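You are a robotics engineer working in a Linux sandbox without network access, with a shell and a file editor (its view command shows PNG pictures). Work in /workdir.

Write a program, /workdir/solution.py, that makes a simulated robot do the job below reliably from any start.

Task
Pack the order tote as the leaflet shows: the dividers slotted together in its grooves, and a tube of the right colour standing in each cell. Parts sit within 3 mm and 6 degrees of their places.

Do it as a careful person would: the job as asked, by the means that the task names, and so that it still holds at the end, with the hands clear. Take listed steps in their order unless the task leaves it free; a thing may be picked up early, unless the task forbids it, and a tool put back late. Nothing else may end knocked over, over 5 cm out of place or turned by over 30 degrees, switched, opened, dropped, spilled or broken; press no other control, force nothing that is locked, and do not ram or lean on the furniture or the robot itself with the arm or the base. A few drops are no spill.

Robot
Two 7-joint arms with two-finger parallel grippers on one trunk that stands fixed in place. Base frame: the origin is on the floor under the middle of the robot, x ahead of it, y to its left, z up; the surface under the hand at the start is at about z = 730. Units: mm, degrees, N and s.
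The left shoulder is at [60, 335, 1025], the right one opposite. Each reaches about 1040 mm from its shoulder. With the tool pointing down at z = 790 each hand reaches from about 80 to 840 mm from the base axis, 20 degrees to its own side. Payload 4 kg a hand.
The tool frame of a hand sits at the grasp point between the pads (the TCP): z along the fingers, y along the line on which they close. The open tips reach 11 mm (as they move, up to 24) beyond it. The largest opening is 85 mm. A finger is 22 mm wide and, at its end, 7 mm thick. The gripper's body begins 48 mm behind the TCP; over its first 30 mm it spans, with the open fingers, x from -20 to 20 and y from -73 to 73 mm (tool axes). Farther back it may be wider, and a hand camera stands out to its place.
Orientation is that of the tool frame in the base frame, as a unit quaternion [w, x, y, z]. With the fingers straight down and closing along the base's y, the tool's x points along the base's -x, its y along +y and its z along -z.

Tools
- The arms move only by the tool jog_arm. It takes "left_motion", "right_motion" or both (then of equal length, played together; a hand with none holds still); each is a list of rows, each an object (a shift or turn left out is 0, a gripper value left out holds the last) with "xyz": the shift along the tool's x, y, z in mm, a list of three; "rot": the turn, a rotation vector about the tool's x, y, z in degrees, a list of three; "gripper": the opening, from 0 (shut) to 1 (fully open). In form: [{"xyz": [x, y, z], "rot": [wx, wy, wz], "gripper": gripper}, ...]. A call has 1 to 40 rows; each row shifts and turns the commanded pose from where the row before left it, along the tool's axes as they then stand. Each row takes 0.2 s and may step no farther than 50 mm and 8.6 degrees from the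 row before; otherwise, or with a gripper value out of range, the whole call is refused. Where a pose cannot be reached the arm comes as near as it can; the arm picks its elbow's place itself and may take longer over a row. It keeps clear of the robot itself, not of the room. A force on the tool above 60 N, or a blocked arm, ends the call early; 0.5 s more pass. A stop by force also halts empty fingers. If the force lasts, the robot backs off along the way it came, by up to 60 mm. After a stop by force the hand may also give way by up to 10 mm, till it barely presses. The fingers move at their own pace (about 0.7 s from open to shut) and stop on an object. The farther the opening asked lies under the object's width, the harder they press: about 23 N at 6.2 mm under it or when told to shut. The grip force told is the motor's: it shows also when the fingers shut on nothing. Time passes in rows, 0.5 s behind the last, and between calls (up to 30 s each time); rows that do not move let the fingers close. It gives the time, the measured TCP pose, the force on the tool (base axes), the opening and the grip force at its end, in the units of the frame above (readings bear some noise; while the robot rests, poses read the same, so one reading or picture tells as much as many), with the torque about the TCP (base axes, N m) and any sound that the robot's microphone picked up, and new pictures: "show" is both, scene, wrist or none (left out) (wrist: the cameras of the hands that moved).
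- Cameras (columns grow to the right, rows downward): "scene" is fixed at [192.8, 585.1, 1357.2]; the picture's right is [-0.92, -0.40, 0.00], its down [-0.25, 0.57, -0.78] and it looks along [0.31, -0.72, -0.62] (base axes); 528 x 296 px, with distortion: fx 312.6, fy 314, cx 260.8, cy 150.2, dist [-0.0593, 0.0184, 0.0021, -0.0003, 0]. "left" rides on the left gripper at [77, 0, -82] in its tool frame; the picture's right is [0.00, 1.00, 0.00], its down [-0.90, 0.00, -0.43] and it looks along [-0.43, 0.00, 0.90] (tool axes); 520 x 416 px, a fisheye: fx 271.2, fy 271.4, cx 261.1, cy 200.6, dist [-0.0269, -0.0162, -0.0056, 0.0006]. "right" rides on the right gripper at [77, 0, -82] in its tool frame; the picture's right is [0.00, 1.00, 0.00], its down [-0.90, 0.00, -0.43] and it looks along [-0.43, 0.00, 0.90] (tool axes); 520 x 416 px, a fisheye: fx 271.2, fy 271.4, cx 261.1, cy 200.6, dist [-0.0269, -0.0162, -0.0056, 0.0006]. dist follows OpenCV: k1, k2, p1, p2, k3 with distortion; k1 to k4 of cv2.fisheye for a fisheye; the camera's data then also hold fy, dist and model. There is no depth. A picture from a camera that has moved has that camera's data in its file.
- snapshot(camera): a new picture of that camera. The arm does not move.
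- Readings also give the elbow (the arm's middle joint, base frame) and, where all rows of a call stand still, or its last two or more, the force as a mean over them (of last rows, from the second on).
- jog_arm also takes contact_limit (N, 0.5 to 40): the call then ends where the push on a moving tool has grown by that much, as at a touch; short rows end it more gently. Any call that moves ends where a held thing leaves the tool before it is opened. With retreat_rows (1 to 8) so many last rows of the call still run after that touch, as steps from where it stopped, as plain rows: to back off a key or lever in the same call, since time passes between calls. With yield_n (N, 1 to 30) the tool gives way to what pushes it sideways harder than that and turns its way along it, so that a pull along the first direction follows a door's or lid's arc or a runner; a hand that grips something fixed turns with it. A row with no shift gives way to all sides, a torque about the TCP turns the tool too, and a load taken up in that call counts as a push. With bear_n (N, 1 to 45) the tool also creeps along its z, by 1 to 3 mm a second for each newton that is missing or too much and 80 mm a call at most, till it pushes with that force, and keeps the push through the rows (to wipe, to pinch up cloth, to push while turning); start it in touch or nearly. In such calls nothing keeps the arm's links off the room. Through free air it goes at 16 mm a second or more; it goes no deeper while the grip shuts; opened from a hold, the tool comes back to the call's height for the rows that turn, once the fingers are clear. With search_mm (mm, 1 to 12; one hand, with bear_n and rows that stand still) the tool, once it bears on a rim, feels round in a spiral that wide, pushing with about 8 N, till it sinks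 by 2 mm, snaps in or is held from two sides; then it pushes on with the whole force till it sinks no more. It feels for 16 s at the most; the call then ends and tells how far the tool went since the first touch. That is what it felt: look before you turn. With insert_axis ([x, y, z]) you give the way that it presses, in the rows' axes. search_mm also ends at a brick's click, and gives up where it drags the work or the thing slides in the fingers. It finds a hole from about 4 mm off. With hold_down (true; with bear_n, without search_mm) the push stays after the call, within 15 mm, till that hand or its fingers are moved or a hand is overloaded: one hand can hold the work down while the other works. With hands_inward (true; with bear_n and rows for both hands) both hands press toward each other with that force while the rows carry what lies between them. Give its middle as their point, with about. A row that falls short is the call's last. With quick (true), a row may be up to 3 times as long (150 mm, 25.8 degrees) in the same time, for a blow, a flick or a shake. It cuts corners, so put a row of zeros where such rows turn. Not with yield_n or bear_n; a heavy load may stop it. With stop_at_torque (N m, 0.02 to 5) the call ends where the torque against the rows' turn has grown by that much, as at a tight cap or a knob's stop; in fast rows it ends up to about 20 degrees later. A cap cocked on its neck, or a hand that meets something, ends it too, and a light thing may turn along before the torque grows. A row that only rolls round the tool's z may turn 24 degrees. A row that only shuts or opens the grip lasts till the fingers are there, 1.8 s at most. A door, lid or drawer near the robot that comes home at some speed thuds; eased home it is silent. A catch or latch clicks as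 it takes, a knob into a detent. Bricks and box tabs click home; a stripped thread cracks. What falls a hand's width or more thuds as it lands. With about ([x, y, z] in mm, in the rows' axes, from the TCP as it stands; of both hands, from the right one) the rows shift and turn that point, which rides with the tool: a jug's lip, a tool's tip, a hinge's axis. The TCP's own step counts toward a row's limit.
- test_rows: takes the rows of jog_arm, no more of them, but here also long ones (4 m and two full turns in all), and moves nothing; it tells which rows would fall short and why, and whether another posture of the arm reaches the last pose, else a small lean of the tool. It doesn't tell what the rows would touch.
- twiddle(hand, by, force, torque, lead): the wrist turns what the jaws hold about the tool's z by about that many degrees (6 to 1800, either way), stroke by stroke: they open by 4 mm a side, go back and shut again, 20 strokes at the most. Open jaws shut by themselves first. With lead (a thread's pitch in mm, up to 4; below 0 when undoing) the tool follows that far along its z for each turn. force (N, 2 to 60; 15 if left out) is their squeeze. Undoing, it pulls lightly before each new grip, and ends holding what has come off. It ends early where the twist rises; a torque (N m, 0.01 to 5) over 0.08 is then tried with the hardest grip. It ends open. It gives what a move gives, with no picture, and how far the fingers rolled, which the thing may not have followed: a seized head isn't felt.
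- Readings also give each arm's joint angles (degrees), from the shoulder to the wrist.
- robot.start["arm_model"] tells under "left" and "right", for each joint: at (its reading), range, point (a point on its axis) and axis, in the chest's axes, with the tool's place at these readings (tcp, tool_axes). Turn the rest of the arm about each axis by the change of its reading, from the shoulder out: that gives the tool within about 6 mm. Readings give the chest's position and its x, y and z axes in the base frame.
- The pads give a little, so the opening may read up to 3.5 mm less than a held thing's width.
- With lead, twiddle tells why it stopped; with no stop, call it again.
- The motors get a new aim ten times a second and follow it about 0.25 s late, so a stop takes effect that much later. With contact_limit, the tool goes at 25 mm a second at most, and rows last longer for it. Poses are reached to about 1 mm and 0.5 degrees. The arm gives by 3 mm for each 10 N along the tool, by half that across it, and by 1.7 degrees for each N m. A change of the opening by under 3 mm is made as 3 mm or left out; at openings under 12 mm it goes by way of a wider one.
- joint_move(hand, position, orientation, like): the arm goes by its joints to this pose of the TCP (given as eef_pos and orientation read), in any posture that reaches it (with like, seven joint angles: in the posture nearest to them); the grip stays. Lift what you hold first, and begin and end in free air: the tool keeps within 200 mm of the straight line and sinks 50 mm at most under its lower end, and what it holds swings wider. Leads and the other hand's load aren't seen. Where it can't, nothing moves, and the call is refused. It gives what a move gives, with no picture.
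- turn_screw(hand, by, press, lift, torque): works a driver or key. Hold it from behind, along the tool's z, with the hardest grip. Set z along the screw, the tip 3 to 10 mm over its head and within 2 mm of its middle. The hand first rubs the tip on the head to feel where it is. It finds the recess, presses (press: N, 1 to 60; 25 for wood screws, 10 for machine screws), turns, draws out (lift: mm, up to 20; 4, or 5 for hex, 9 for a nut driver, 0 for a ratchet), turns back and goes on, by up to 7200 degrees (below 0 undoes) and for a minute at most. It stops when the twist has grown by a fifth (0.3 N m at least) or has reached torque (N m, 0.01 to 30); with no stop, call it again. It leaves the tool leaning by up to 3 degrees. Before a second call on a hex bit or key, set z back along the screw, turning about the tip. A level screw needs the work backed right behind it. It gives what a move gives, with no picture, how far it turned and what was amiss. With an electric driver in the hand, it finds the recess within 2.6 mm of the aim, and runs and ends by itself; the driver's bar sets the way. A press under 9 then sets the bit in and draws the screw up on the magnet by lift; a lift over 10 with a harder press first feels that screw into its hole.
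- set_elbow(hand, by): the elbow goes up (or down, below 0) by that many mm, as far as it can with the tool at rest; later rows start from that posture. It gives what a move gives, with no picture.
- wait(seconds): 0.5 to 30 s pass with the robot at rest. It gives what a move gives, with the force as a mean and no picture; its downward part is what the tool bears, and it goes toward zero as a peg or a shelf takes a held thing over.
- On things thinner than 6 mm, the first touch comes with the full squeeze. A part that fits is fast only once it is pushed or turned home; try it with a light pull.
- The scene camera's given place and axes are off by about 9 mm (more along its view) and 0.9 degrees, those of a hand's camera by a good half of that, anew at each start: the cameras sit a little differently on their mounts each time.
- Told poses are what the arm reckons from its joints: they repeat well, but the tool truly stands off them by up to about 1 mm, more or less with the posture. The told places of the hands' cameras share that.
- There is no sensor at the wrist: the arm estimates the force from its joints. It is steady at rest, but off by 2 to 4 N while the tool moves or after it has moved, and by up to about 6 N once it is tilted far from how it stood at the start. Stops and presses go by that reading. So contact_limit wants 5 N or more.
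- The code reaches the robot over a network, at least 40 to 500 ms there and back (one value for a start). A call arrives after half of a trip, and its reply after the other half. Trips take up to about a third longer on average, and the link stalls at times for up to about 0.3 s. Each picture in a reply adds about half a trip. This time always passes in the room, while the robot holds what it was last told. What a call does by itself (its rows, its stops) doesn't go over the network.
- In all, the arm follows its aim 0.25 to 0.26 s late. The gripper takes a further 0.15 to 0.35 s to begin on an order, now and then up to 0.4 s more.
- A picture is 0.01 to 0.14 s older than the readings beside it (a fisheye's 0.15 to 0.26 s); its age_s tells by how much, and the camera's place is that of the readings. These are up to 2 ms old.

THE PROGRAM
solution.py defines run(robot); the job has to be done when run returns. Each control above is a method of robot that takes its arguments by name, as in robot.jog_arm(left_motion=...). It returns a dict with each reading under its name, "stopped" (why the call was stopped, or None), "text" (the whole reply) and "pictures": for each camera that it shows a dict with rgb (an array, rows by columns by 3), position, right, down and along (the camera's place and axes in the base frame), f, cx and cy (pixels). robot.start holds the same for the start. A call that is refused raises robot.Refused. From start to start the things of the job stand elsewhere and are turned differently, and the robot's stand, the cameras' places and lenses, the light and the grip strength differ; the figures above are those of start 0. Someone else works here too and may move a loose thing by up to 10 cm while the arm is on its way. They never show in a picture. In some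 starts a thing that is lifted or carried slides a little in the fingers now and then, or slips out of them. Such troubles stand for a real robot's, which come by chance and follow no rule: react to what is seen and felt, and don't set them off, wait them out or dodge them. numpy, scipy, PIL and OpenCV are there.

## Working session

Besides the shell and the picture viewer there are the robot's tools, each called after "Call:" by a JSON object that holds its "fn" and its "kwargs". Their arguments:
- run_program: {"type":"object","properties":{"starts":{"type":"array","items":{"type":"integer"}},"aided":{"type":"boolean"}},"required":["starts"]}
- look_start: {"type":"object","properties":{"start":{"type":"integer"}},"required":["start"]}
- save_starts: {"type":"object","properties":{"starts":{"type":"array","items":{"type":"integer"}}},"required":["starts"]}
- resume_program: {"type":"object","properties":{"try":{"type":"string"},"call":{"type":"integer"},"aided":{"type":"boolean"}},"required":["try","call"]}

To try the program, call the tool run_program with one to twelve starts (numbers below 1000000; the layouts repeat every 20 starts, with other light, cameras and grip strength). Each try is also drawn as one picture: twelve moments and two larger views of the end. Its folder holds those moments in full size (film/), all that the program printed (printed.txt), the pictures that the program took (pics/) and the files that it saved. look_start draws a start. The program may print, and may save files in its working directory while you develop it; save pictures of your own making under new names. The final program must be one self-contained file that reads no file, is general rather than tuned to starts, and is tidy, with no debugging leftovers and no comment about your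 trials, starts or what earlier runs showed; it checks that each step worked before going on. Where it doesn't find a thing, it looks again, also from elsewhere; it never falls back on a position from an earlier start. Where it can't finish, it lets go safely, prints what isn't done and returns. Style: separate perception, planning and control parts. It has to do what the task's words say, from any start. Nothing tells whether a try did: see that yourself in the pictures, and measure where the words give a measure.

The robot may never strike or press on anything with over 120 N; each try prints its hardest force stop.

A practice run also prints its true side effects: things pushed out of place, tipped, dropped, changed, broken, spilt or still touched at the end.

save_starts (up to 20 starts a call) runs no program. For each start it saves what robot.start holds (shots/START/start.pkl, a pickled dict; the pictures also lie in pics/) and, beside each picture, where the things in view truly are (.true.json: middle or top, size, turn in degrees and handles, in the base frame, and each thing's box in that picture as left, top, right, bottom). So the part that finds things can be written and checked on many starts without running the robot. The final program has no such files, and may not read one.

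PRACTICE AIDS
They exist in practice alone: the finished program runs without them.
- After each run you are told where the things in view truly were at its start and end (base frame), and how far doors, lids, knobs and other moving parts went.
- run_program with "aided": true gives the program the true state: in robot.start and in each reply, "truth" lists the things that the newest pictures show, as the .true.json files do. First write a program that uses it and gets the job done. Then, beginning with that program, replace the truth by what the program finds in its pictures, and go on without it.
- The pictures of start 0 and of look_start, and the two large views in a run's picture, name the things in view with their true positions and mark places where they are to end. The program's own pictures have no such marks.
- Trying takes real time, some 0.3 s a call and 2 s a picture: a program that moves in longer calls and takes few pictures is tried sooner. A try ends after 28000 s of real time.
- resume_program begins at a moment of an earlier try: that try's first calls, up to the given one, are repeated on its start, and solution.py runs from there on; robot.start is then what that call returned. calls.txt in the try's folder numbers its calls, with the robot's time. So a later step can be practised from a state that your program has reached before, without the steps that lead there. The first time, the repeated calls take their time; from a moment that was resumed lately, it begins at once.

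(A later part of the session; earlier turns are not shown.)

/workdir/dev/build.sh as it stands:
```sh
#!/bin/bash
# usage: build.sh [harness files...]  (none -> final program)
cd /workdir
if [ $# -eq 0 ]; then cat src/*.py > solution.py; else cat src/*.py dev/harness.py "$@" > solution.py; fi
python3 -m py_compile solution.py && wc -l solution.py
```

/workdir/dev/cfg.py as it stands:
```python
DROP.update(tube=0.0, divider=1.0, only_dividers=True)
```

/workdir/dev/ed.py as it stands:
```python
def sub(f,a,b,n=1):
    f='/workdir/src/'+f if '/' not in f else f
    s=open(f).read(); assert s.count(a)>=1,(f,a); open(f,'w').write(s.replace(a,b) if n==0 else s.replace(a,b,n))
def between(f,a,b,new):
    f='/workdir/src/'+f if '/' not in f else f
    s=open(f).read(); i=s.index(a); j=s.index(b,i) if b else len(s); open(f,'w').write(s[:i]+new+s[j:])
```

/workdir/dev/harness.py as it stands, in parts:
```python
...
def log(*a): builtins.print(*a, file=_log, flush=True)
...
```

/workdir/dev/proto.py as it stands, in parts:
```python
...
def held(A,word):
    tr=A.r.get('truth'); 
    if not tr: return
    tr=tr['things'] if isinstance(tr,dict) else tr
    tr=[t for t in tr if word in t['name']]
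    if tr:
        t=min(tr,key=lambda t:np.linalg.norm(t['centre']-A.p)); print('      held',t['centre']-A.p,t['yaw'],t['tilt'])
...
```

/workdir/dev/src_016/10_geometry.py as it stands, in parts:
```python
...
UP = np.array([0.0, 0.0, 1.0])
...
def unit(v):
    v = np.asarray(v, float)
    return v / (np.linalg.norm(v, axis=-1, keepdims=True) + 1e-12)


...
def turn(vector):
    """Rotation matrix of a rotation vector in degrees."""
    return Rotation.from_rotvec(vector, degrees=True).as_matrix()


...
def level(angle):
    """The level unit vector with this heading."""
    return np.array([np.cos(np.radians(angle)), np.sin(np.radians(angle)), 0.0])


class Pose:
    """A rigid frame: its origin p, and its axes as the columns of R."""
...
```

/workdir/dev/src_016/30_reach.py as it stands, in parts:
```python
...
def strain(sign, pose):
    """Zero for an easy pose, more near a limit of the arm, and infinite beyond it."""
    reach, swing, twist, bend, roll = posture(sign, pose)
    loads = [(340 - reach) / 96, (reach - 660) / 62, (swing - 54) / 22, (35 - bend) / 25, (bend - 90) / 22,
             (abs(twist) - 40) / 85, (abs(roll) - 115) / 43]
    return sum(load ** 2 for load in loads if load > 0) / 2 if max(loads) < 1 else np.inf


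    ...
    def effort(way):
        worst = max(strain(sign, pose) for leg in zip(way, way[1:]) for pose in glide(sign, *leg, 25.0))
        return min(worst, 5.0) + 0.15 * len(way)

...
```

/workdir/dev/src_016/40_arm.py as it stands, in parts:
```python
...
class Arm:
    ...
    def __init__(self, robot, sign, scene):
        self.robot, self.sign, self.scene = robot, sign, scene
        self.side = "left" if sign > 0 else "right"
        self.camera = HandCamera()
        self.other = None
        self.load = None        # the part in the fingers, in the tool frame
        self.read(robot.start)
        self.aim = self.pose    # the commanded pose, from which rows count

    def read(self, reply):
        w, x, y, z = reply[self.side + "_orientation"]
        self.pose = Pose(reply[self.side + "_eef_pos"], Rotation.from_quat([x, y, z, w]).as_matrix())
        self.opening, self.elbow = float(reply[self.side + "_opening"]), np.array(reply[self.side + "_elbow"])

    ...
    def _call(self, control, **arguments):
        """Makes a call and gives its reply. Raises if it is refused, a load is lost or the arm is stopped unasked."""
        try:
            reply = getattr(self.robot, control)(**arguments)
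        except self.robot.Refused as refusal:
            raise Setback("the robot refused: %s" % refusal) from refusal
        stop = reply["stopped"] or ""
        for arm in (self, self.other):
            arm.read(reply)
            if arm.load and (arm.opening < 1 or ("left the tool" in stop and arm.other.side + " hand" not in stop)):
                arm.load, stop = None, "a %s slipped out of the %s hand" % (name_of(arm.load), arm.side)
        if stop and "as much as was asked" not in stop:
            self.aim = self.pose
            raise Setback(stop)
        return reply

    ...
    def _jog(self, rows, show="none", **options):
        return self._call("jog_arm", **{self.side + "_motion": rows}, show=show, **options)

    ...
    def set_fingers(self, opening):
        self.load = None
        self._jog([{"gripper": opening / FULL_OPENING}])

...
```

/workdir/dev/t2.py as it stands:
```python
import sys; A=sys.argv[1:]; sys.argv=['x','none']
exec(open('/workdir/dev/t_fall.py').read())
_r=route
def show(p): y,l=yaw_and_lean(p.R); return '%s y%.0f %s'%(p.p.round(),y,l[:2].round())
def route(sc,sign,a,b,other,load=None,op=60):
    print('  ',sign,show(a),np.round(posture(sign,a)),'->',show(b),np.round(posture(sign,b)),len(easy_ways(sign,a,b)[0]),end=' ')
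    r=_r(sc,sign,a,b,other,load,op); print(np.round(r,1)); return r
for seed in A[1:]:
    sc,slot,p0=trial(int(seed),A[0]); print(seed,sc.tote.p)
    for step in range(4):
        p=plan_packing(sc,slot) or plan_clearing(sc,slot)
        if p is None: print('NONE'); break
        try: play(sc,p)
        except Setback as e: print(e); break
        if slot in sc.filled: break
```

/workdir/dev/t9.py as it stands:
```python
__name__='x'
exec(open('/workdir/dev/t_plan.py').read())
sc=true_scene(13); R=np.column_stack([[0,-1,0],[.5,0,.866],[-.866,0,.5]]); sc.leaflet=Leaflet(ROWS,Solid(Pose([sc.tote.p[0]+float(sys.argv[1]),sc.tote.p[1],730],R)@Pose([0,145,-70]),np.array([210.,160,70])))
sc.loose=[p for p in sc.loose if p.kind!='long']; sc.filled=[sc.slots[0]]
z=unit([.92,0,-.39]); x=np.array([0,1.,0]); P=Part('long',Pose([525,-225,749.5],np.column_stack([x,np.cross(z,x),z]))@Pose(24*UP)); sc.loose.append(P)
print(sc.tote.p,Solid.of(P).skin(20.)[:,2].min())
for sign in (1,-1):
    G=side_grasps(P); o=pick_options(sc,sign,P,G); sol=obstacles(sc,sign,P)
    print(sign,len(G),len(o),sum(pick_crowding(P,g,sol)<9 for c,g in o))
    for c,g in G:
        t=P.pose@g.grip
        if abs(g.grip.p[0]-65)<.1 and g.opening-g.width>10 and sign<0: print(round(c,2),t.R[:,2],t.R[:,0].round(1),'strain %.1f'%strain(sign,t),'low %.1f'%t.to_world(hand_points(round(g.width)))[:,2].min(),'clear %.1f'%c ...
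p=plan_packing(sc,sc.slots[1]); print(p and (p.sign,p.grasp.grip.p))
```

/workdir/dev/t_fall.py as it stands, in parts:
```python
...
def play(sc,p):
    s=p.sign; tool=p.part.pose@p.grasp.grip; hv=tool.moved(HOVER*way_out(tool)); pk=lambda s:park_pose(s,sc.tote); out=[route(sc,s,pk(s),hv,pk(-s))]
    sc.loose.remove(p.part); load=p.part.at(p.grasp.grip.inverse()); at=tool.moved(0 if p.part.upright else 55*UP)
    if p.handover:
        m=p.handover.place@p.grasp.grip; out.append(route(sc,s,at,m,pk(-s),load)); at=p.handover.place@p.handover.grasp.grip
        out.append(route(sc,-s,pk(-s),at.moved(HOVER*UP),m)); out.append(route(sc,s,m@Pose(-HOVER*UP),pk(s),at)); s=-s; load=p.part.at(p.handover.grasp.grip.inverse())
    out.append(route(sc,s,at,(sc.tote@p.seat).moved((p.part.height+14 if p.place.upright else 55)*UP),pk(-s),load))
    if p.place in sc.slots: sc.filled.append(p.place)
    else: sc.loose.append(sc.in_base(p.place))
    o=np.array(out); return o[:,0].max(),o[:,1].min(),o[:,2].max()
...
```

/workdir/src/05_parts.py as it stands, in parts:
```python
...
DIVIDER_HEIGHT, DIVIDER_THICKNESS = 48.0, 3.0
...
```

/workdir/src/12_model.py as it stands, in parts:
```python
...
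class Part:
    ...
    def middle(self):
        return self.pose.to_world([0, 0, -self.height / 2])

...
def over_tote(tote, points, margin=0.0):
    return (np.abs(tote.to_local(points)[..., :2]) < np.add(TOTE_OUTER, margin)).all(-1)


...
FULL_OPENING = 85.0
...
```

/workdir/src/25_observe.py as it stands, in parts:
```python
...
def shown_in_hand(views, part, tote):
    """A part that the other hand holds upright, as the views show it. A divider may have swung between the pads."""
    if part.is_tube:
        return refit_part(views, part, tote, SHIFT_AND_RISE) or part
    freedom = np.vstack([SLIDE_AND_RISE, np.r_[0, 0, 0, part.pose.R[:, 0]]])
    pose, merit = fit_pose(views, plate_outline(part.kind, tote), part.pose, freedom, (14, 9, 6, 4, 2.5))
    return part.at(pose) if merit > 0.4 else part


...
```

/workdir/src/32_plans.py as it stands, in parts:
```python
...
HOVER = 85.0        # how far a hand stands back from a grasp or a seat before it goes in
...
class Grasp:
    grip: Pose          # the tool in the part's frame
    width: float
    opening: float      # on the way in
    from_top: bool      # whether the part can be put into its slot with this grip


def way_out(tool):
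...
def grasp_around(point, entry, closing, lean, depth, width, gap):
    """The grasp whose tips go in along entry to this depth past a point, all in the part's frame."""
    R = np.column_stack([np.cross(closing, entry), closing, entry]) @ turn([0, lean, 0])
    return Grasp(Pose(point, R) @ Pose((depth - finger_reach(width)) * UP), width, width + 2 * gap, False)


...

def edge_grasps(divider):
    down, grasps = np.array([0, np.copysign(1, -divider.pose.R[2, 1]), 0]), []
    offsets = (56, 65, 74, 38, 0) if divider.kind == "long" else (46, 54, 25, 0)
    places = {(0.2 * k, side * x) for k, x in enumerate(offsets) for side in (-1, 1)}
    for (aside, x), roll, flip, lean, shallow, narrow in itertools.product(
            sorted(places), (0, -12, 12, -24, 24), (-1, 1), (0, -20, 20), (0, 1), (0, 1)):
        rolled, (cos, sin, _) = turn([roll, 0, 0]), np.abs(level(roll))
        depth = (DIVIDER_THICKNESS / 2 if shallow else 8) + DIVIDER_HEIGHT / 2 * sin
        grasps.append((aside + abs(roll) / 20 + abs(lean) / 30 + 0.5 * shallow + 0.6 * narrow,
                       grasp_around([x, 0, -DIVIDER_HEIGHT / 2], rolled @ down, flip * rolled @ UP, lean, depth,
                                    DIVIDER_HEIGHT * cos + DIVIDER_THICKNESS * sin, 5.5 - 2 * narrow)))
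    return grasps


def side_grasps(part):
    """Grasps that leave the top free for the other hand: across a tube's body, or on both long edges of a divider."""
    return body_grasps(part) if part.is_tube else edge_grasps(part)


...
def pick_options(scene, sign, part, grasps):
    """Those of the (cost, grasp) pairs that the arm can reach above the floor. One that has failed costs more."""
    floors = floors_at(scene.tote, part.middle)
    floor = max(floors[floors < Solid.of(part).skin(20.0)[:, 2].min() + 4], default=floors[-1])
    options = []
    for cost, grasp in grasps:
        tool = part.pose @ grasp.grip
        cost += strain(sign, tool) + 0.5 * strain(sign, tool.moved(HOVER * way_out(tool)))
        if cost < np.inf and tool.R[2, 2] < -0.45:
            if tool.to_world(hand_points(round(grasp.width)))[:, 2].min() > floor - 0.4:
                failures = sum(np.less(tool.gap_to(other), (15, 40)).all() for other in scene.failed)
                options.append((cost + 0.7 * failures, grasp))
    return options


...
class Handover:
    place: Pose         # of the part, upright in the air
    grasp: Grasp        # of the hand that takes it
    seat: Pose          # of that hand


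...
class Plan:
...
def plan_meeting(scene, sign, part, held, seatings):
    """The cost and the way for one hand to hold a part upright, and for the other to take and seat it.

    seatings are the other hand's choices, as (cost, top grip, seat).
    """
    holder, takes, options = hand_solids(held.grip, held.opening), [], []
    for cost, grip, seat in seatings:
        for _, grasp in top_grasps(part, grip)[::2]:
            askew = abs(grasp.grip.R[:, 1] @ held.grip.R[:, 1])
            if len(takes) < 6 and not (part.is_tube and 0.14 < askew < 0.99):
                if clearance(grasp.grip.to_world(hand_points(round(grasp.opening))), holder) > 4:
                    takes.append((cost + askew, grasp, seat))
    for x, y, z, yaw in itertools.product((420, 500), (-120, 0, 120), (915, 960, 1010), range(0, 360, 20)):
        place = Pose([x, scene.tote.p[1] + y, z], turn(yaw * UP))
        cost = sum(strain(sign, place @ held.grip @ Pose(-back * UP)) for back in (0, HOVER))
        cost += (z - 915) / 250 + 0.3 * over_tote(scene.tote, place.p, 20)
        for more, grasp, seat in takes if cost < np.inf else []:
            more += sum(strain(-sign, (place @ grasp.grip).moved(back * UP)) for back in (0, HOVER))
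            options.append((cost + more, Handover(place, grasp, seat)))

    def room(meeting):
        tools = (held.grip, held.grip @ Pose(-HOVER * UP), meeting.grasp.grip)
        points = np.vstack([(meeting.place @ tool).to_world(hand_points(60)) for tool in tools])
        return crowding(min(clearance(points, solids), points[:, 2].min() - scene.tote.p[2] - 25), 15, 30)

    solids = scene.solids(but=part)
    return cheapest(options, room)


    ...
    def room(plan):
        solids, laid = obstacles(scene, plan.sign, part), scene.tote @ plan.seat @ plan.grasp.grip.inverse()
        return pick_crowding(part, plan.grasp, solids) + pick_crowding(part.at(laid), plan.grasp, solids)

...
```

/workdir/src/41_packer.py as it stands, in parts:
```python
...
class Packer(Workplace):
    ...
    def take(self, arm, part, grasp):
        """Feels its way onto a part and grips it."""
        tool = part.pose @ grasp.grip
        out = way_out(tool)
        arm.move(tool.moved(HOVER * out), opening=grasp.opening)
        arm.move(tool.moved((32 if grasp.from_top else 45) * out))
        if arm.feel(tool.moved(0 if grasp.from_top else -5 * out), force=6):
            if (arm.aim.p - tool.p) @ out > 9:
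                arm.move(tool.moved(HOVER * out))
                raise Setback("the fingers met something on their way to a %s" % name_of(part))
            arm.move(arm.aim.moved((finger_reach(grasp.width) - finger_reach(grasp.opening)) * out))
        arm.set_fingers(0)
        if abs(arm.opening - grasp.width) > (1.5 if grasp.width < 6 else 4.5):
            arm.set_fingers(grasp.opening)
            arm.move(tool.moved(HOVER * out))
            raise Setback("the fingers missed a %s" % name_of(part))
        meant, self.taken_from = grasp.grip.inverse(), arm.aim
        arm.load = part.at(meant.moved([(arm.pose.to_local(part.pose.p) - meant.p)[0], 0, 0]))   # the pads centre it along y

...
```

```bash
cd /workdir && for d in runs/019_*; do echo $d; grep -E "^(TRY|LOST|Trace)" $d/log.txt | cut -c1-200 ; done
```

```text
runs/019_start407
TRY 2.0 0 0 fastup z 757.9 760.8 o 48.0 F 3 G 24 after 21 s at [ 299. -209.  832.]
TRY 2.0 45 0 fasttilt z 758.0 760.0 o 48.0 F 2 G 9 after 39 s at [ 298. -208.  833.]
TRY 0.7 0 0 home z 757.9 760.3 o 48.0 F 6 G 24 after 3 s at [ 297. -209.  768.]
TRY 2.0 0 46 slowtilt z 757.9 760.9 o 48.0 F 3 G 23 after 14 s at [ 301. -255.  834.]
TRY 2.0 0 0 home z 758.2 760.4 o 48.0 F 3 G 23 after 3 s at [ 297. -208.  767.]
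TRY 2.0 45 0 lift12 z 758.1 760.3 o 48.0 F 3 G 10 after 2 s at [ 287. -204.  772.]
TRY 0.7 0 0 home z 758.0 760.6 o 48.0 F 9 G 24 after 3 s at [ 288. -206.  771.]
TRY 2.0 0 46 slowtilt z 758.4 760.6 o 48.0 F 1 G 24 after 16 s at [ 305. -251.  836.]
TRY 2.0 0 0 slowtilt z 759.7 760.6 o 48.0 F 3 G 24 after 11 s at [ 298. -209.  830.]
TRY 2.0 45 0 fastside z 757.8 759.9 o 48.0 F 4 G 9 after 35 s at [ 298. -209.  832.]
TRY 0.7 0 0 slowtilt z 759.9 760.5 o 48.0 F 8 G 24 after 12 s at [ 296. -210.  830.]
TRY 2.0 0 46 slowtilt z 758.0 760.6 o 48.0 F 4 G 24 after 14 s at [ 300. -254.  835.]
runs/019_start411
TRY 2.0 0 0 lift12 z 758.0 760.6 o 48.0 F 2 G 34 after 1 s at [395. -60. 772.]
TRY 2.0 45 0 gone z 758.2 760.7 o 45.1 F 1 G 0 after 31 s at [398. -60. 762.]
TRY 0.7 0 0 fastup z 758.2 760.4 o 48.0 F 4 G 33 after 22 s at [398. -61. 841.]
TRY 2.0 0 46 slowtilt z 758.0 760.6 o 48.0 F 3 G 34 after 17 s at [ 399. -106.  832.]
TRY 2.0 0 0 slowtilt z 757.9 760.5 o 48.0 F 2 G 33 after 18 s at [399. -60. 832.]
TRY 2.0 45 0 lift12 z 758.2 760.3 o 48.0 F 1 G 8 after 1 s at [404. -59. 772.]
TRY 0.7 0 0 fastup z 757.9 760.4 o 48.0 F 8 G 33 after 19 s at [399. -60. 832.]
TRY 2.0 0 46 lift12 z 768.0 769.5 o 0.0 F -2 G 22 after 2 s at [ 415. -106.  781.]
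TRY 2.0 0 0 slowtilt z 758.2 760.3 o 48.0 F 2 G 34 after 11 s at [400. -60. 832.]
TRY 2.0 45 0 lift12 z 757.9 760.6 o 48.0 F 1 G 7 after 1 s at [394. -60. 772.]
TRY 0.7 0 0 slowtilt z 758.1 760.4 o 48.0 F 4 G 34 after 12 s at [399. -61. 832.]
TRY 2.0 0 46 lift12 z 765.6 767.4 o 0.0 F -1 G 27 after 2 s at [ 410. -105.  780.]
```

```bash
cd /workdir && cat > /tmp/e5.py <<'E'
exec(open('/workdir/dev/ed.py').read())
sub('32_plans.py','''    from_top: bool      # whether the part can be put into its slot with this grip
''','''    from_top: bool      # whether the part can be put into its slot with this grip
    shut_to: float = 0.0
''')
between('32_plans.py','def edge_grasps(','def side_grasps(','''def edge_grasps(divider):
    """A floor may leave room only for the very tips. Those hold best if they squeeze gently."""
    down, grasps = np.array([0, np.copysign(1, -divider.pose.R[2, 1]), 0]), []
    offsets = (56, 65, 74, 38, 0) if divider.kind == "long" else (46, 54, 25, 0)
    places = {(0.2 * k, side * x) for k, x in enumerate(offsets) for side in (-1, 1)}
    plumb = np.degrees(np.arctan2(-divider.pose.R[2, 2] * down[1], abs(divider.pose.R[2, 1])))
    for (aside, x), roll, flip, lean, depth, narrow in itertools.product(
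            sorted(places), {0, -12, 12, np.clip(plumb, -28, 28)}, (-1, 1), (0, -20, 20), (8, 4, 1.5), (0, 1)):
        rolled, (cos, sin, _) = turn([roll, 0, 0]), np.abs(level(roll))
        grasp = grasp_around([x, 0, -DIVIDER_HEIGHT / 2], rolled @ down, flip * rolled @ UP, lean,
                             depth + DIVIDER_HEIGHT / 2 * sin, DIVIDER_HEIGHT * cos + DIVIDER_THICKNESS * sin,
                             5.5 - 2 * narrow)
        grasp.shut_to = grasp.width - 3.5 if depth < 3 else 0.0
        grasps.append((aside + abs(roll) / 20 + abs(lean) / 30 + 5 / depth + 0.6 * narrow, grasp))
    return grasps


''')
sub('32_plans.py','> floor - 0.4:','> floor - 1:')
sub('32_plans.py','''        cost += (z - 915) / 250 + 0.3 * over_tote(scene.tote, place.p, 20)
''','''        cost += (z - 915) / 250 + 0.3 * over_tote(scene.tote, place.p, 20)
        cost += 0.6 * any(np.linalg.norm((other.middle - place.p)[:2]) < 100 for other in scene.loose if other.upright)
''')
sub('40_arm.py','''        self.load = None        # the part in the fingers, in the tool frame
''','''        self.load = None        # the part in the fingers, in the tool frame
        self.asked = 0.0        # the opening that the fingers press toward
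''')
sub('40_arm.py','''            if arm.load and (arm.opening < 1 or ("left the tool" in stop and arm.other.side + " hand" not in stop)):
''','''            told = "left the tool" in stop and arm.other.side + " hand" not in stop
            if arm.load and (told or arm.opening < arm.asked + 1.2):
''')
sub('40_arm.py','''        self.load = None
        self._jog([{"gripper": opening / FULL_OPENING}])
''','''        self.load, self.asked = None, opening
        self._jog([{"gripper": opening / FULL_OPENING}])

    def grip(self, opening):
        """Shuts the fingers toward an opening, also if that pulls the part out of the other hand."""
        try:
            self.set_fingers(opening)
        except Setback:
            self.set_fingers(opening)
''')
sub('41_packer.py','''        arm.set_fingers(0)
        if abs(arm.opening - grasp.width) > (1.5 if grasp.width < 6 else 4.5):
''','''        arm.grip(grasp.shut_to)
        if abs(arm.opening - grasp.width) > 4.5 or arm.opening < grasp.shut_to + 1.5:
''')
E
python3 /tmp/e5.py; python3 dev/t9.py 200 | sed -n '1,3p;$p'; dev/build.sh dev/trace.py dev/drops.py dev/cfg.py; cat runs/017_start413/calls.txt | head -5; grep -n "DROP" -B2 runs/017_start413/log.txt | cut -c1-80
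```

```text
[440.  25. 793.] 738.7519359267935
1 1296 16 6
-1 1296 36 20
None
2209 solution.py
1 13.9 s joint_move
2 16.2 s joint_move
3 19.0 s jog_arm
4 21.5 s jog_arm
5 22.6 s jog_arm
108-  #83 r t191 [476.5 -82.1 863.4] y-90  o14.7 F [ 1.  0. -1.] J [ 14  38 -26 
109-  #84 r t192 [476.1 -81.9 863.3] y-90  o0.0 F [ 2.  0. -1.] J [ 14  38 -27  
110:DROP long divider row 2 [476. -82. 863.]
```

```bash
cd /workdir && cat > /tmp/e6.py <<'E'
exec(open('/workdir/dev/ed.py').read())
between('32_plans.py','    for x, y, z, yaw in itertools.product((420, 500)','    def room(meeting)','''    def effort(sign, tool):
        return strain(sign, tool) + strain(sign, tool @ Pose(-HOVER * UP))

    standing = [other.middle[:2] for other in scene.loose if other.upright]
    away = unit(np.cross(UP, held.grip.R[:, 2]))     # the axis for tipping the part's top away from the holder
    for x, y, z in itertools.product((420, 500), scene.tote.p[1] + np.array([-120, 0, 120]), (915, 960, 1010)):
        exposure = (0.3 * over_tote(scene.tote, [x, y, z], 20) + (z - 915) / 250
                    + 0.6 * any(math.dist((x, y), point) < 100 for point in standing))
        for yaw, tilt in itertools.product(range(0, 360, 20), (0, 30)):
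            place = Pose([x, y, z], turn(yaw * UP) @ turn(tilt * away))
            cost = exposure + tilt / 40 + effort(sign, place @ held.grip)
            options += [(cost + more + effort(-sign, place @ grasp.grip), Handover(place, grasp, seat))
                        for more, grasp, seat in takes if cost < np.inf]

''')
sub('32_plans.py','''    place: Pose         # of the part, upright in the air''','''    place: Pose         # of the part, in the air with its top up''')
sub('32_plans.py','for one hand to hold a part upright, and','for one hand to hold a part up, and')
sub('25_observe.py','that the other hand holds upright, as','that the other hand holds up, as')
E
python3 /tmp/e6.py; sed -i 's/print(p and (p.sign,p.grasp.grip.p))/print(p and (p.sign,p.grasp.grip.p,p.grasp.shut_to,p.handover.place.p,p.handover.place.R[:,2],(p.handover.place@p.grasp.grip).R[:,2]))/' dev/t9.py; time python3 dev/t9.py 200 | sed -n '1,3p;$p'; sed -i 's/at.moved(HOVER\*UP),m))/at.moved(HOVER*way_out(at)),m))/' dev/t_fall.py; (timeout 500 python3 dev/t_fall.py tube 0 40 > /tmp/f2.txt 2>&1 &) ; timeout 500 python3 dev/t_fall.py div 0 60; cat /tmp/f2.txt
```

```text
[440.  25. 793.] 738.7519359267935
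1 1296 16 6
-1 1296 36 20
(-1, array([ 74.  ,  10.19, -28.32]), np.float64(41.864035795059316), array([420.,  25., 960.]), array([-0.17,  0.47,  0.87]), array([-0.34,  0.93, -0.12]))
11 long [ -11. -244.  -23.] tilt 40 RH strain 1.0 bend 34 z 1049 2s
12 long [  28. -232.  -22.] tilt 38 RD strain inf bend 33 z 1025 0s
25 long [  37. -263.  -30.] tilt 65 RH strain 0.6 bend 59 z 1049 3s
54 long [ -59. -250.  -27.] tilt 54 RH strain 0.6 bend 40 z 1049 3s
58 long [  37. -245.  -32.] tilt 68 RH strain inf bend 55 z 1049 3s
ok 56 of 56
25 blue [254. 238. -46.] tilt 90 LH strain inf bend 48 z 1087 1s
ok 39 of 39
real	0m2.712s
user	0m2.858s
sys	0m0.057s
```

```bash
cd /workdir && python3 dev/t2.py div 12 58 2>&1 | cut -c1-170 | head -40
```

```text
12 [440.  25. 793.]
   -1 [ 400. -395. 1030.] y-90 [ 0. -0.] [ 467.  -10.    0.   71. -100.] -> [ 396. -148.  860.] y88 [-11. -38.] [ 294.   59.  -83.   38. -133.] 2 [   0.4   33.2 1025.2]
   -1 [ 448. -146.  848.] y88 [-11. -38.] [ 322.   51.  -88.   36. -135.] -> [419. -37. 857.] y-90 [12. -0.] [449.  33.  16.  38. -69.] 2 [  inf  35.9 931.7]
58 [540.  75. 793.]
   -1 [ 400. -345. 1030.] y-90 [ 0. -0.] [464.  -2.   0.  71. -92.] -> [615. -97. 853.] y-91 [ 0. 22.] [720.  19.   8. 106. -69.] 2 [   inf   71.2 1020.6]
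   -1 [583. -96. 829.] y-91 [ 0. 22.] [687.  20.   8.  94. -70.] -> [494.  88. 936.] y-160 [85. 31.] [563.  14.  85.  93. -57.] 2 [  0.2  82.7 936. ]
   1 [ 400.  495. 1030.] y90 [ 0. -0.] [490. -25.   0.  72. 115.] -> [ 420.   75. 1049.] y-160 [ 0. -0.] [556.  36.   0.  78. -56.] 2 [   0.    71.8 1049. ]
   -1 [523.   8. 936.] y-160 [85. 31.] [578.   5.  78.  99. -55.] -> [ 400. -345. 1030.] y-90 [ 0. -0.] [464.  -2.   0.  71. -92.] 2 [   0.1   70.9 1030. ]
   1 [420.  75. 964.] y-160 [ 0. -0.] [509.  36.   0.  64. -56.] -> [519.  75. 857.] y90 [ 0. -0.] [546.  30.   0.  55.  60.] 2 [  0.   55.1 956.4]
```

```bash
cd /workdir && dev/build.sh dev/trace.py dev/drops.py dev/cfg.py && cat > dev/story.sh <<'E'
#!/bin/bash
# short story of runs: plans, drops, setbacks
for d in "$@"; do echo "== $d"; grep -E "^(PLAN|PRINT|DROP|Trace)" $d/log.txt | grep -v "(test)" | sed -E 's/ z\[[^]]*\] x\[[^]]*\]/ T/; s/\.[0-9]+([] ])/\1/g; s/\. / /g; s/\.\]/]/g; s/ +/ /g; s/\[ /[/g; s/ -> [a-z]+ \[[^]]*\]//; s/open [0-9]+ //; s/ grip \[0 0 4\]//; s/PRINT (Setback: )?/!/; s/ divider//; s/PLAN //; s/ row.*//' | tr '\n' ';' | cut -c1-2600; echo; done
E
chmod +x dev/story.sh
```

```text
2214 solution.py
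```

Call:
{"fn": "run_program", "kwargs": {"starts": [413,418,409,403,410,414], "aided": true}}

```text
start 413: the program ran to its end; ended at 777 s after 363 calls; force stops 0; side effects: none; picture: runs/020_start413/film.png
truly, at the start (base frame, mm): long divider middle [360.0, -225.0, 763.0], turned -90.0 degrees; long divider middle [495.0, -225.0, 763.0], turned -90.0 degrees; short divider middle [315.0, -225.0, 763.0], turned -90.0 degrees; short divider middle [405.0, -225.0, 763.0], turned -90.0 degrees; short divider middle [450.0, -225.0, 763.0], turned -90.0 degrees; red capped tube middle [613.0, 279.0, 768.0], turned 84.0 degrees; red capped tube middle [370.0, 326.0, 777.0], turned -55.0 degrees; blue capped tube middle [369.0, 188.0, 777.0], turned -34.0 degrees; green capped tube middle [369.0, 256.0, 777.0], turned -77.0 degrees; yellow capped tube middle [432.0, 158.0, 777.0], turned 46.0 degrees; red capped tube middle [440.0, 260.0, 777.0], turned -91.0 degrees; blue capped tube middle [512.0, 190.0, 777.0], turned -108.0 degrees; blue capped tube middle [510.0, 259.0, 777.0], turned -73.0 degrees; yellow capped tube middle [300.0, 324.0, 777.0], turned -118.0 degrees; yellow capped tube middle [440.0, 324.0, 777.0], turned -69.0 degrees; red capped tube middle [299.0, 190.0, 777.0], turned -67.0 degrees
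truly, at the end (base frame, mm): long divider middle [461.0, 25.0, 767.0], turned -91.0 degrees; long divider middle [419.0, 26.0, 767.0], turned 89.0 degrees; short divider middle [439.0, -17.0, 767.0], turned 179.0 degrees; short divider middle [441.0, 68.0, 767.0], turned -1.0 degrees; short divider middle [440.0, 26.0, 767.0], turned -1.0 degrees; red capped tube middle [613.0, 279.0, 768.0], turned 84.0 degrees; red capped tube middle [370.0, 326.0, 777.0], turned -55.0 degrees; blue capped tube middle [369.0, 188.0, 777.0], turned -34.0 degrees; green capped tube middle [369.0, 256.0, 777.0], turned -77.0 degrees; yellow capped tube middle [432.0, 158.0, 777.0], turned 46.0 degrees; red capped tube middle [440.0, 260.0, 777.0], turned -91.0 degrees; blue capped tube middle [512.0, 190.0, 777.0], turned -108.0 degrees; blue capped tube middle [510.0, 259.0, 777.0], turned -73.0 degrees; yellow capped tube middle [300.0, 324.0, 777.0], turned -118.0 degrees; yellow capped tube middle [440.0, 324.0, 777.0], turned -69.0 degrees; red capped tube middle [299.0, 190.0, 777.0], turned -67.0 degrees
The tote is packed.

start 418: the program ran to its end; ended at 596 s after 279 calls; force stops 0; side effects: none; picture: runs/020_start418/film.png
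truly, at the start (base frame, mm): long divider middle [410.0, -375.0, 763.0], turned -90.0 degrees; long divider middle [545.0, -375.0, 763.0], turned -90.0 degrees; short divider middle [365.0, -375.0, 763.0], turned -90.0 degrees; short divider middle [455.0, -375.0, 763.0], turned -90.0 degrees; short divider middle [500.0, -375.0, 763.0], turned -90.0 degrees; red capped tube middle [560.0, 175.0, 777.0], turned -42.0 degrees; red capped tube middle [420.0, 176.0, 777.0], turned -55.0 degrees; blue capped tube middle [419.0, 38.0, 777.0], turned -34.0 degrees; green capped tube middle [419.0, 106.0, 777.0], turned -77.0 degrees; yellow capped tube middle [492.0, 39.0, 777.0], turned -70.0 degrees; red capped tube middle [490.0, 110.0, 777.0], turned -91.0 degrees; blue capped tube middle [562.0, 40.0, 777.0], turned -108.0 degrees; blue capped tube middle [560.0, 109.0, 777.0], turned -73.0 degrees; yellow capped tube middle [350.0, 174.0, 777.0], turned -118.0 degrees; yellow capped tube middle [490.0, 174.0, 777.0], turned -69.0 degrees; red capped tube middle [349.0, 40.0, 777.0], turned -67.0 degrees
truly, at the end (base frame, mm): long divider middle [471.0, -123.0, 767.0], turned 90.0 degrees; long divider middle [513.0, -124.0, 767.0], turned 90.0 degrees; short divider middle [492.0, -123.0, 767.0], turned 0.0 degrees; short divider middle [492.0, -166.0, 767.0], turned -1.0 degrees; short divider middle [492.0, -81.0, 767.0], turned 0.0 degrees; red capped tube middle [560.0, 175.0, 777.0], turned -42.0 degrees; red capped tube middle [420.0, 176.0, 777.0], turned -55.0 degrees; blue capped tube middle [420.0, 38.0, 777.0], turned -34.0 degrees; green capped tube middle [419.0, 106.0, 777.0], turned -77.0 degrees; yellow capped tube middle [492.0, 39.0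, 777.0], turned -70.0 degrees; red capped tube middle [490.0, 110.0, 777.0], turned -91.0 degrees; blue capped tube middle [562.0, 40.0, 777.0], turned -108.0 degrees; blue capped tube middle [560.0, 109.0, 777.0], turned -73.0 degrees; yellow capped tube middle [350.0, 174.0, 777.0], turned -118.0 degrees; yellow capped tube middle [490.0, 174.0, 777.0], turned -69.0 degrees; red capped tube middle [349.0, 40.0, 777.0], turned -67.0 degrees
The tote is packed.

start 409: the program ran to its end; ended at 664 s after 295 calls; force stops 0; side effects: none; picture: runs/020_start409/film.png
truly, at the start (base frame, mm): long divider middle [360.0, -275.0, 763.0], turned -90.0 degrees; long divider middle [495.0, -275.0, 763.0], turned -90.0 degrees; short divider middle [315.0, -275.0, 763.0], turned -90.0 degrees; short divider middle [405.0, -275.0, 763.0], turned -90.0 degrees; short divider middle [450.0, -275.0, 763.0], turned -90.0 degrees; red capped tube middle [595.0, 267.0, 747.0], turned -91.0 degrees; red capped tube middle [370.0, 276.0, 777.0], turned -55.0 degrees; blue capped tube middle [369.0, 138.0, 777.0], turned -34.0 degrees; green capped tube middle [369.0, 206.0, 777.0], turned -77.0 degrees; yellow capped tube middle [442.0, 139.0, 777.0], turned -70.0 degrees; red capped tube middle [440.0, 209.0, 777.0], turned -91.0 degrees; blue capped tube middle [512.0, 140.0, 777.0], turned -108.0 degrees; blue capped tube middle [510.0, 209.0, 777.0], turned -73.0 degrees; yellow capped tube middle [300.0, 274.0, 777.0], turned -118.0 degrees; yellow capped tube middle [440.0, 274.0, 777.0], turned -69.0 degrees; red capped tube middle [299.0, 140.0, 777.0], turned -67.0 degrees
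truly, at the end (base frame, mm): long divider middle [418.0, -24.0, 767.0], turned 90.0 degrees; long divider middle [460.0, -24.0, 767.0], turned -90.0 degrees; short divider middle [439.0, -24.0, 767.0], turned 0.0 degrees; short divider middle [439.0, 18.0, 767.0], turned 0.0 degrees; short divider middle [440.0, -66.0, 767.0], turned -180.0 degrees; red capped tube middle [595.0, 267.0, 747.0], turned -91.0 degrees; red capped tube middle [370.0, 276.0, 777.0], turned -55.0 degrees; blue capped tube middle [369.0, 138.0, 777.0], turned -34.0 degrees; green capped tube middle [369.0, 206.0, 777.0], turned -77.0 degrees; yellow capped tube middle [442.0, 139.0, 777.0], turned -70.0 degrees; red capped tube middle [440.0, 209.0, 777.0], turned -91.0 degrees; blue capped tube middle [512.0, 140.0, 777.0], turned -108.0 degrees; blue capped tube middle [510.0, 209.0, 777.0], turned -73.0 degrees; yellow capped tube middle [300.0, 274.0, 777.0], turned -118.0 degrees; yellow capped tube middle [440.0, 274.0, 777.0], turned -69.0 degrees; red capped tube middle [299.0, 140.0, 777.0], turned -67.0 degrees
The tote is packed.

start 403: the program ran to its end; ended at 621 s after 272 calls; force stops 0; side effects: none; picture: runs/020_start403/film.png
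truly, at the start (base frame, mm): long divider middle [360.0, -275.0, 763.0], turned -90.0 degrees; long divider middle [495.0, -275.0, 763.0], turned -90.0 degrees; short divider middle [315.0, -275.0, 763.0], turned -90.0 degrees; short divider middle [405.0, -275.0, 763.0], turned -90.0 degrees; short divider middle [450.0, -275.0, 763.0], turned -90.0 degrees; red capped tube middle [612.0, 264.0, 768.0], turned 18.0 degrees; red capped tube middle [370.0, 276.0, 777.0], turned -55.0 degrees; blue capped tube middle [369.0, 138.0, 777.0], turned -34.0 degrees; green capped tube middle [369.0, 206.0, 777.0], turned -77.0 degrees; yellow capped tube middle [442.0, 139.0, 777.0], turned -70.0 degrees; red capped tube middle [440.0, 210.0, 777.0], turned -91.0 degrees; blue capped tube middle [512.0, 140.0, 777.0], turned -108.0 degrees; blue capped tube middle [510.0, 209.0, 777.0], turned -73.0 degrees; yellow capped tube middle [300.0, 274.0, 777.0], turned -118.0 degrees; yellow capped tube middle [440.0, 274.0, 777.0], turned -69.0 degrees; red capped tube middle [299.0, 140.0, 777.0], turned -67.0 degrees
truly, at the end (base frame, mm): long divider middle [462.0, -25.0, 767.0], turned -90.0 degrees; long divider middle [420.0, -25.0, 767.0], turned -90.0 degrees; short divider middle [442.0, -67.0, 767.0], turned -180.0 degrees; short divider middle [442.0, -25.0, 767.0], turned 0.0 degrees; short divider middle [441.0, 17.0, 767.0], turned -180.0 degrees; red capped tube middle [612.0, 264.0, 768.0], turned 18.0 degrees; red capped tube middle [370.0, 276.0, 777.0], turned -55.0 degrees; blue capped tube middle [369.0, 138.0, 777.0], turned -34.0 degrees; green capped tube middle [369.0, 206.0, 777.0], turned -77.0 degrees; yellow capped tube middle [442.0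, 139.0, 777.0], turned -70.0 degrees; red capped tube middle [440.0, 210.0, 777.0], turned -91.0 degrees; blue capped tube middle [512.0, 140.0, 777.0], turned -108.0 degrees; blue capped tube middle [510.0, 209.0, 777.0], turned -73.0 degrees; yellow capped tube middle [300.0, 274.0, 777.0], turned -118.0 degrees; yellow capped tube middle [440.0, 274.0, 777.0], turned -69.0 degrees; red capped tube middle [299.0, 140.0, 777.0], turned -67.0 degrees
The tote is packed.

start 410: the program ran to its end; ended at 720 s after 320 calls; force stops 0; side effects: none; picture: runs/020_start410/film.png
truly, at the start (base frame, mm): long divider middle [410.0, -325.0, 763.0], turned -90.0 degrees; long divider middle [545.0, -325.0, 763.0], turned -90.0 degrees; short divider middle [365.0, -325.0, 763.0], turned -90.0 degrees; short divider middle [455.0, -325.0, 763.0], turned -90.0 degrees; short divider middle [500.0, -325.0, 763.0], turned -90.0 degrees; red capped tube middle [560.0, 225.0, 777.0], turned -42.0 degrees; red capped tube middle [420.0, 226.0, 777.0], turned -55.0 degrees; blue capped tube middle [419.0, 88.0, 777.0], turned -34.0 degrees; green capped tube middle [419.0, 156.0, 777.0], turned -77.0 degrees; yellow capped tube middle [492.0, 89.0, 777.0], turned -70.0 degrees; red capped tube middle [490.0, 160.0, 777.0], turned -91.0 degrees; blue capped tube middle [562.0, 90.0, 777.0], turned -108.0 degrees; blue capped tube middle [560.0, 159.0, 777.0], turned -73.0 degrees; yellow capped tube middle [350.0, 224.0, 777.0], turned -118.0 degrees; yellow capped tube middle [490.0, 224.0, 777.0], turned -69.0 degrees; red capped tube middle [349.0, 90.0, 777.0], turned -67.0 degrees
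truly, at the end (base frame, mm): long divider middle [512.0, -75.0, 767.0], turned -90.0 degrees; long divider middle [470.0, -75.0, 767.0], turned -90.0 degrees; short divider middle [491.0, -75.0, 767.0], turned 180.0 degrees; short divider middle [491.0, -33.0, 767.0], turned 0.0 degrees; short divider middle [497.0, -203.0, 740.0], turned -12.0 degrees; red capped tube middle [560.0, 225.0, 777.0], turned -42.0 degrees; red capped tube middle [420.0, 226.0, 777.0], turned -55.0 degrees; blue capped tube middle [419.0, 88.0, 777.0], turned -34.0 degrees; green capped tube middle [419.0, 156.0, 777.0], turned -77.0 degrees; yellow capped tube middle [492.0, 89.0, 777.0], turned -70.0 degrees; red capped tube middle [490.0, 160.0, 777.0], turned -91.0 degrees; blue capped tube middle [562.0, 90.0, 777.0], turned -108.0 degrees; blue capped tube middle [560.0, 159.0, 777.0], turned -73.0 degrees; yellow capped tube middle [350.0, 224.0, 777.0], turned -118.0 degrees; yellow capped tube middle [490.0, 224.0, 777.0], turned -69.0 degrees; red capped tube middle [349.0, 90.0, 777.0], turned -67.0 degrees
Stopped: a short divider could not be brought into its place.
Not finished. Still to be packed: short divider.

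start 414: the program ran to its end; ended at 759 s after 292 calls; force stops 0; side effects: none; picture: runs/020_start414/film.png
truly, at the start (base frame, mm): long divider middle [360.0, -175.0, 763.0], turned -90.0 degrees; long divider middle [495.0, -175.0, 763.0], turned -90.0 degrees; short divider middle [315.0, -175.0, 763.0], turned -90.0 degrees; short divider middle [405.0, -175.0, 763.0], turned -90.0 degrees; short divider middle [450.0, -175.0, 763.0], turned -90.0 degrees; red capped tube middle [510.0, 375.0, 777.0], turned -42.0 degrees; red capped tube middle [370.0, 376.0, 777.0], turned -55.0 degrees; blue capped tube middle [369.0, 238.0, 777.0], turned -34.0 degrees; green capped tube middle [369.0, 306.0, 777.0], turned -77.0 degrees; yellow capped tube middle [446.0, 214.0, 777.0], turned -85.0 degrees; red capped tube middle [440.0, 310.0, 777.0], turned -91.0 degrees; blue capped tube middle [512.0, 240.0, 777.0], turned -108.0 degrees; blue capped tube middle [510.0, 309.0, 777.0], turned -73.0 degrees; yellow capped tube middle [300.0, 374.0, 777.0], turned -118.0 degrees; yellow capped tube middle [440.0, 374.0, 777.0], turned -69.0 degrees; red capped tube middle [299.0, 240.0, 777.0], turned -67.0 degrees
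truly, at the end (base frame, mm): long divider middle [462.0, 76.0, 767.0], turned -90.0 degrees; long divider middle [420.0, 76.0, 767.0], turned 90.0 degrees; short divider middle [441.0, 34.0, 767.0], turned 0.0 degrees; short divider middle [441.0, 118.0, 767.0], turned 0.0 degrees; short divider middle [441.0, 76.0, 767.0], turned 0.0 degrees; red capped tube middle [510.0, 375.0, 777.0], turned -42.0 degrees; red capped tube middle [370.0, 376.0, 777.0], turned -55.0 degrees; blue capped tube middle [369.0, 238.0, 777.0], turned -34.0 degrees; green capped tube middle [369.0, 306.0, 777.0], turned -77.0 degrees; yellow capped tube middle [446.0, 214.0, 777.0], turned -85.0 degrees; red capped tube middle [440.0, 310.0, 777.0], turned -91.0 degrees; blue capped tube middle [512.0, 240.0, 777.0], turned -108.0 degrees; blue capped tube middle [510.0, 309.0, 777.0], turned -73.0 degrees; yellow capped tube middle [300.0, 374.0, 777.0], turned -118.0 degrees; yellow capped tube middle [440.0, 374.0, 777.0], turned -69.0 degrees; red capped tube middle [299.0, 240.0, 777.0], turned -67.0 degrees
The tote is packed.
```

```bash
cd /workdir && dev/story.sh runs/020_*
```

```text
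== runs/020_start403
-1 long[495 -275 763 ] m0 ;DROP long;-1 long[360 -275 763 ] m0 ;!no long can be taken.;-1 long[524 -276 749] T m0 grip [74 10 -28] HO [420 -25 960 ];DROP long;-1 short[450 -275 763 ] m0 ;DROP short;-1 short[458 -98 794] T m0 grip [54 14 -24] HO [420 -25 960 ];-1 short[405 -275 763 ] m0 ;DROP short;-1 short[315 -275 763 ] m0 ;DROP short;-1 short[372 -206 747] T m0 grip [-60 16 -24] HO [420 -25 960 ];!The tote is packed.;

== runs/020_start409
-1 long[495 -275 763 ] m0 ;DROP long;-1 long[473 -192 751] T m0 grip [56 -9 -21] HO [420 -25 915 ];-1 long[359 -275 763 ] m0 ;DROP long;-1 long[358 -278 771] T m0 ;-1 short[449 -276 763 ] m0 ;DROP short;-1 short[404 -275 763 ] m0 ;-1 short[451 -272 770] T m0 ;DROP short;-1 short[314 -275 763 ] m0 ;-1 short[474 -274 752] T m0 grip [46 18 -24] HO [420 -24 960 ];DROP short;!The tote is packed.;

== runs/020_start410
-1 long[545 -325 763 ] m0 ;DROP long;-1 long[411 -325 763 ] m0 ;-1 long[525 -326 754] T m0 grip [-74 -14 -24] HO [420 -75 960 ];DROP long;1 long[465 -72 767] T m0 ;-1 short[497 -325 763 ] m0 ;DROP short;-1 short[455 -325 763 ] m0 ;-1 short[365 -325 763 ] m0 ;DROP short;-1 short[366 -327 768] T m0 ;!no short can be taken.;!no short can be taken.;!no short can be taken.;!no short can be taken.;!no short can be taken.;!no short can be taken.;!no short can be taken.;!no short can be taken.;!no short can be taken.;!no short can be taken.;!Stopped: a short could not be brought into its place.;!Not finished Still to be packed: short.;

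== runs/020_start413
-1 long[495 -225 763 ] m0 ;DROP long;-1 long[360 -225 763 ] m0 ;-1 long[477 -226 756] T m0 grip [-74 -14 -24] HO [420 24 960 ];DROP long;-1 short[450 -225 763 ] m0 ;DROP short;-1 short[405 -225 763 ] m0 ;-1 short[315 -225 763 ] m0 ;DROP short;1 short[370 -129 760] T m0 grip [-42 0 4] ;!the fingers missed a short.;-1 short[474 -165 748] T m0 grip [-54 14 -24] HO [420 25 960 ];!a short does not go into its place.;-1 short[415 17 817 ] T m0 ;-1 short[375 -126 744] T m0 grip [-46 20 -24] HO [420 25 960 ];DROP short;!The tote is packed.;

== runs/020_start414
-1 long[495 -175 763 ] m0 ;DROP long;-1 long[360 -174 763 ] m0 ;-1 long[473 -128 757 ] T m0 grip [56 -14 -24] HO [420 75 960 ];DROP long;-1 short[450 -175 763 ] m0 ;DROP short;-1 short[405 -174 763 ] m0 ;-1 short[450 -175 763 ] m0 ;DROP short;-1 short[315 -174 763 ] m0 ;!a short slipped out of the right hand.;-1 short[450 -175 763 ] m0 ;!a short slipped out of the right hand.;-1 short[450 -172 767] T m0 ;-1 short[384 -66 746] T m0 grip [-25 18 -24] HO [420 76 960 ];DROP short;!The tote is packed.;

== runs/020_start418
-1 long[545 -374 763 ] m0 ;DROP long;-1 long[511 -250 780 ] T m0 grip [74 -14 -24] HO [420 -124 960 ];-1 long[411 -374 763 ] m0 ;DROP long;-1 long[410 -374 763 ] m0 ;-1 short[500 -374 763 ] m0 ;DROP short;1 short[491 -95 794 ] T m0 ;-1 short[455 -374 763 ] m0 ;DROP short;-1 short[365 -374 763 ] m0 ;-1 short[434 -347 748] T m0 grip [54 -14 -24] HO [420 -124 960 ];DROP short;-1 short[491 -165 800] T m0 ;!The tote is packed.;
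```

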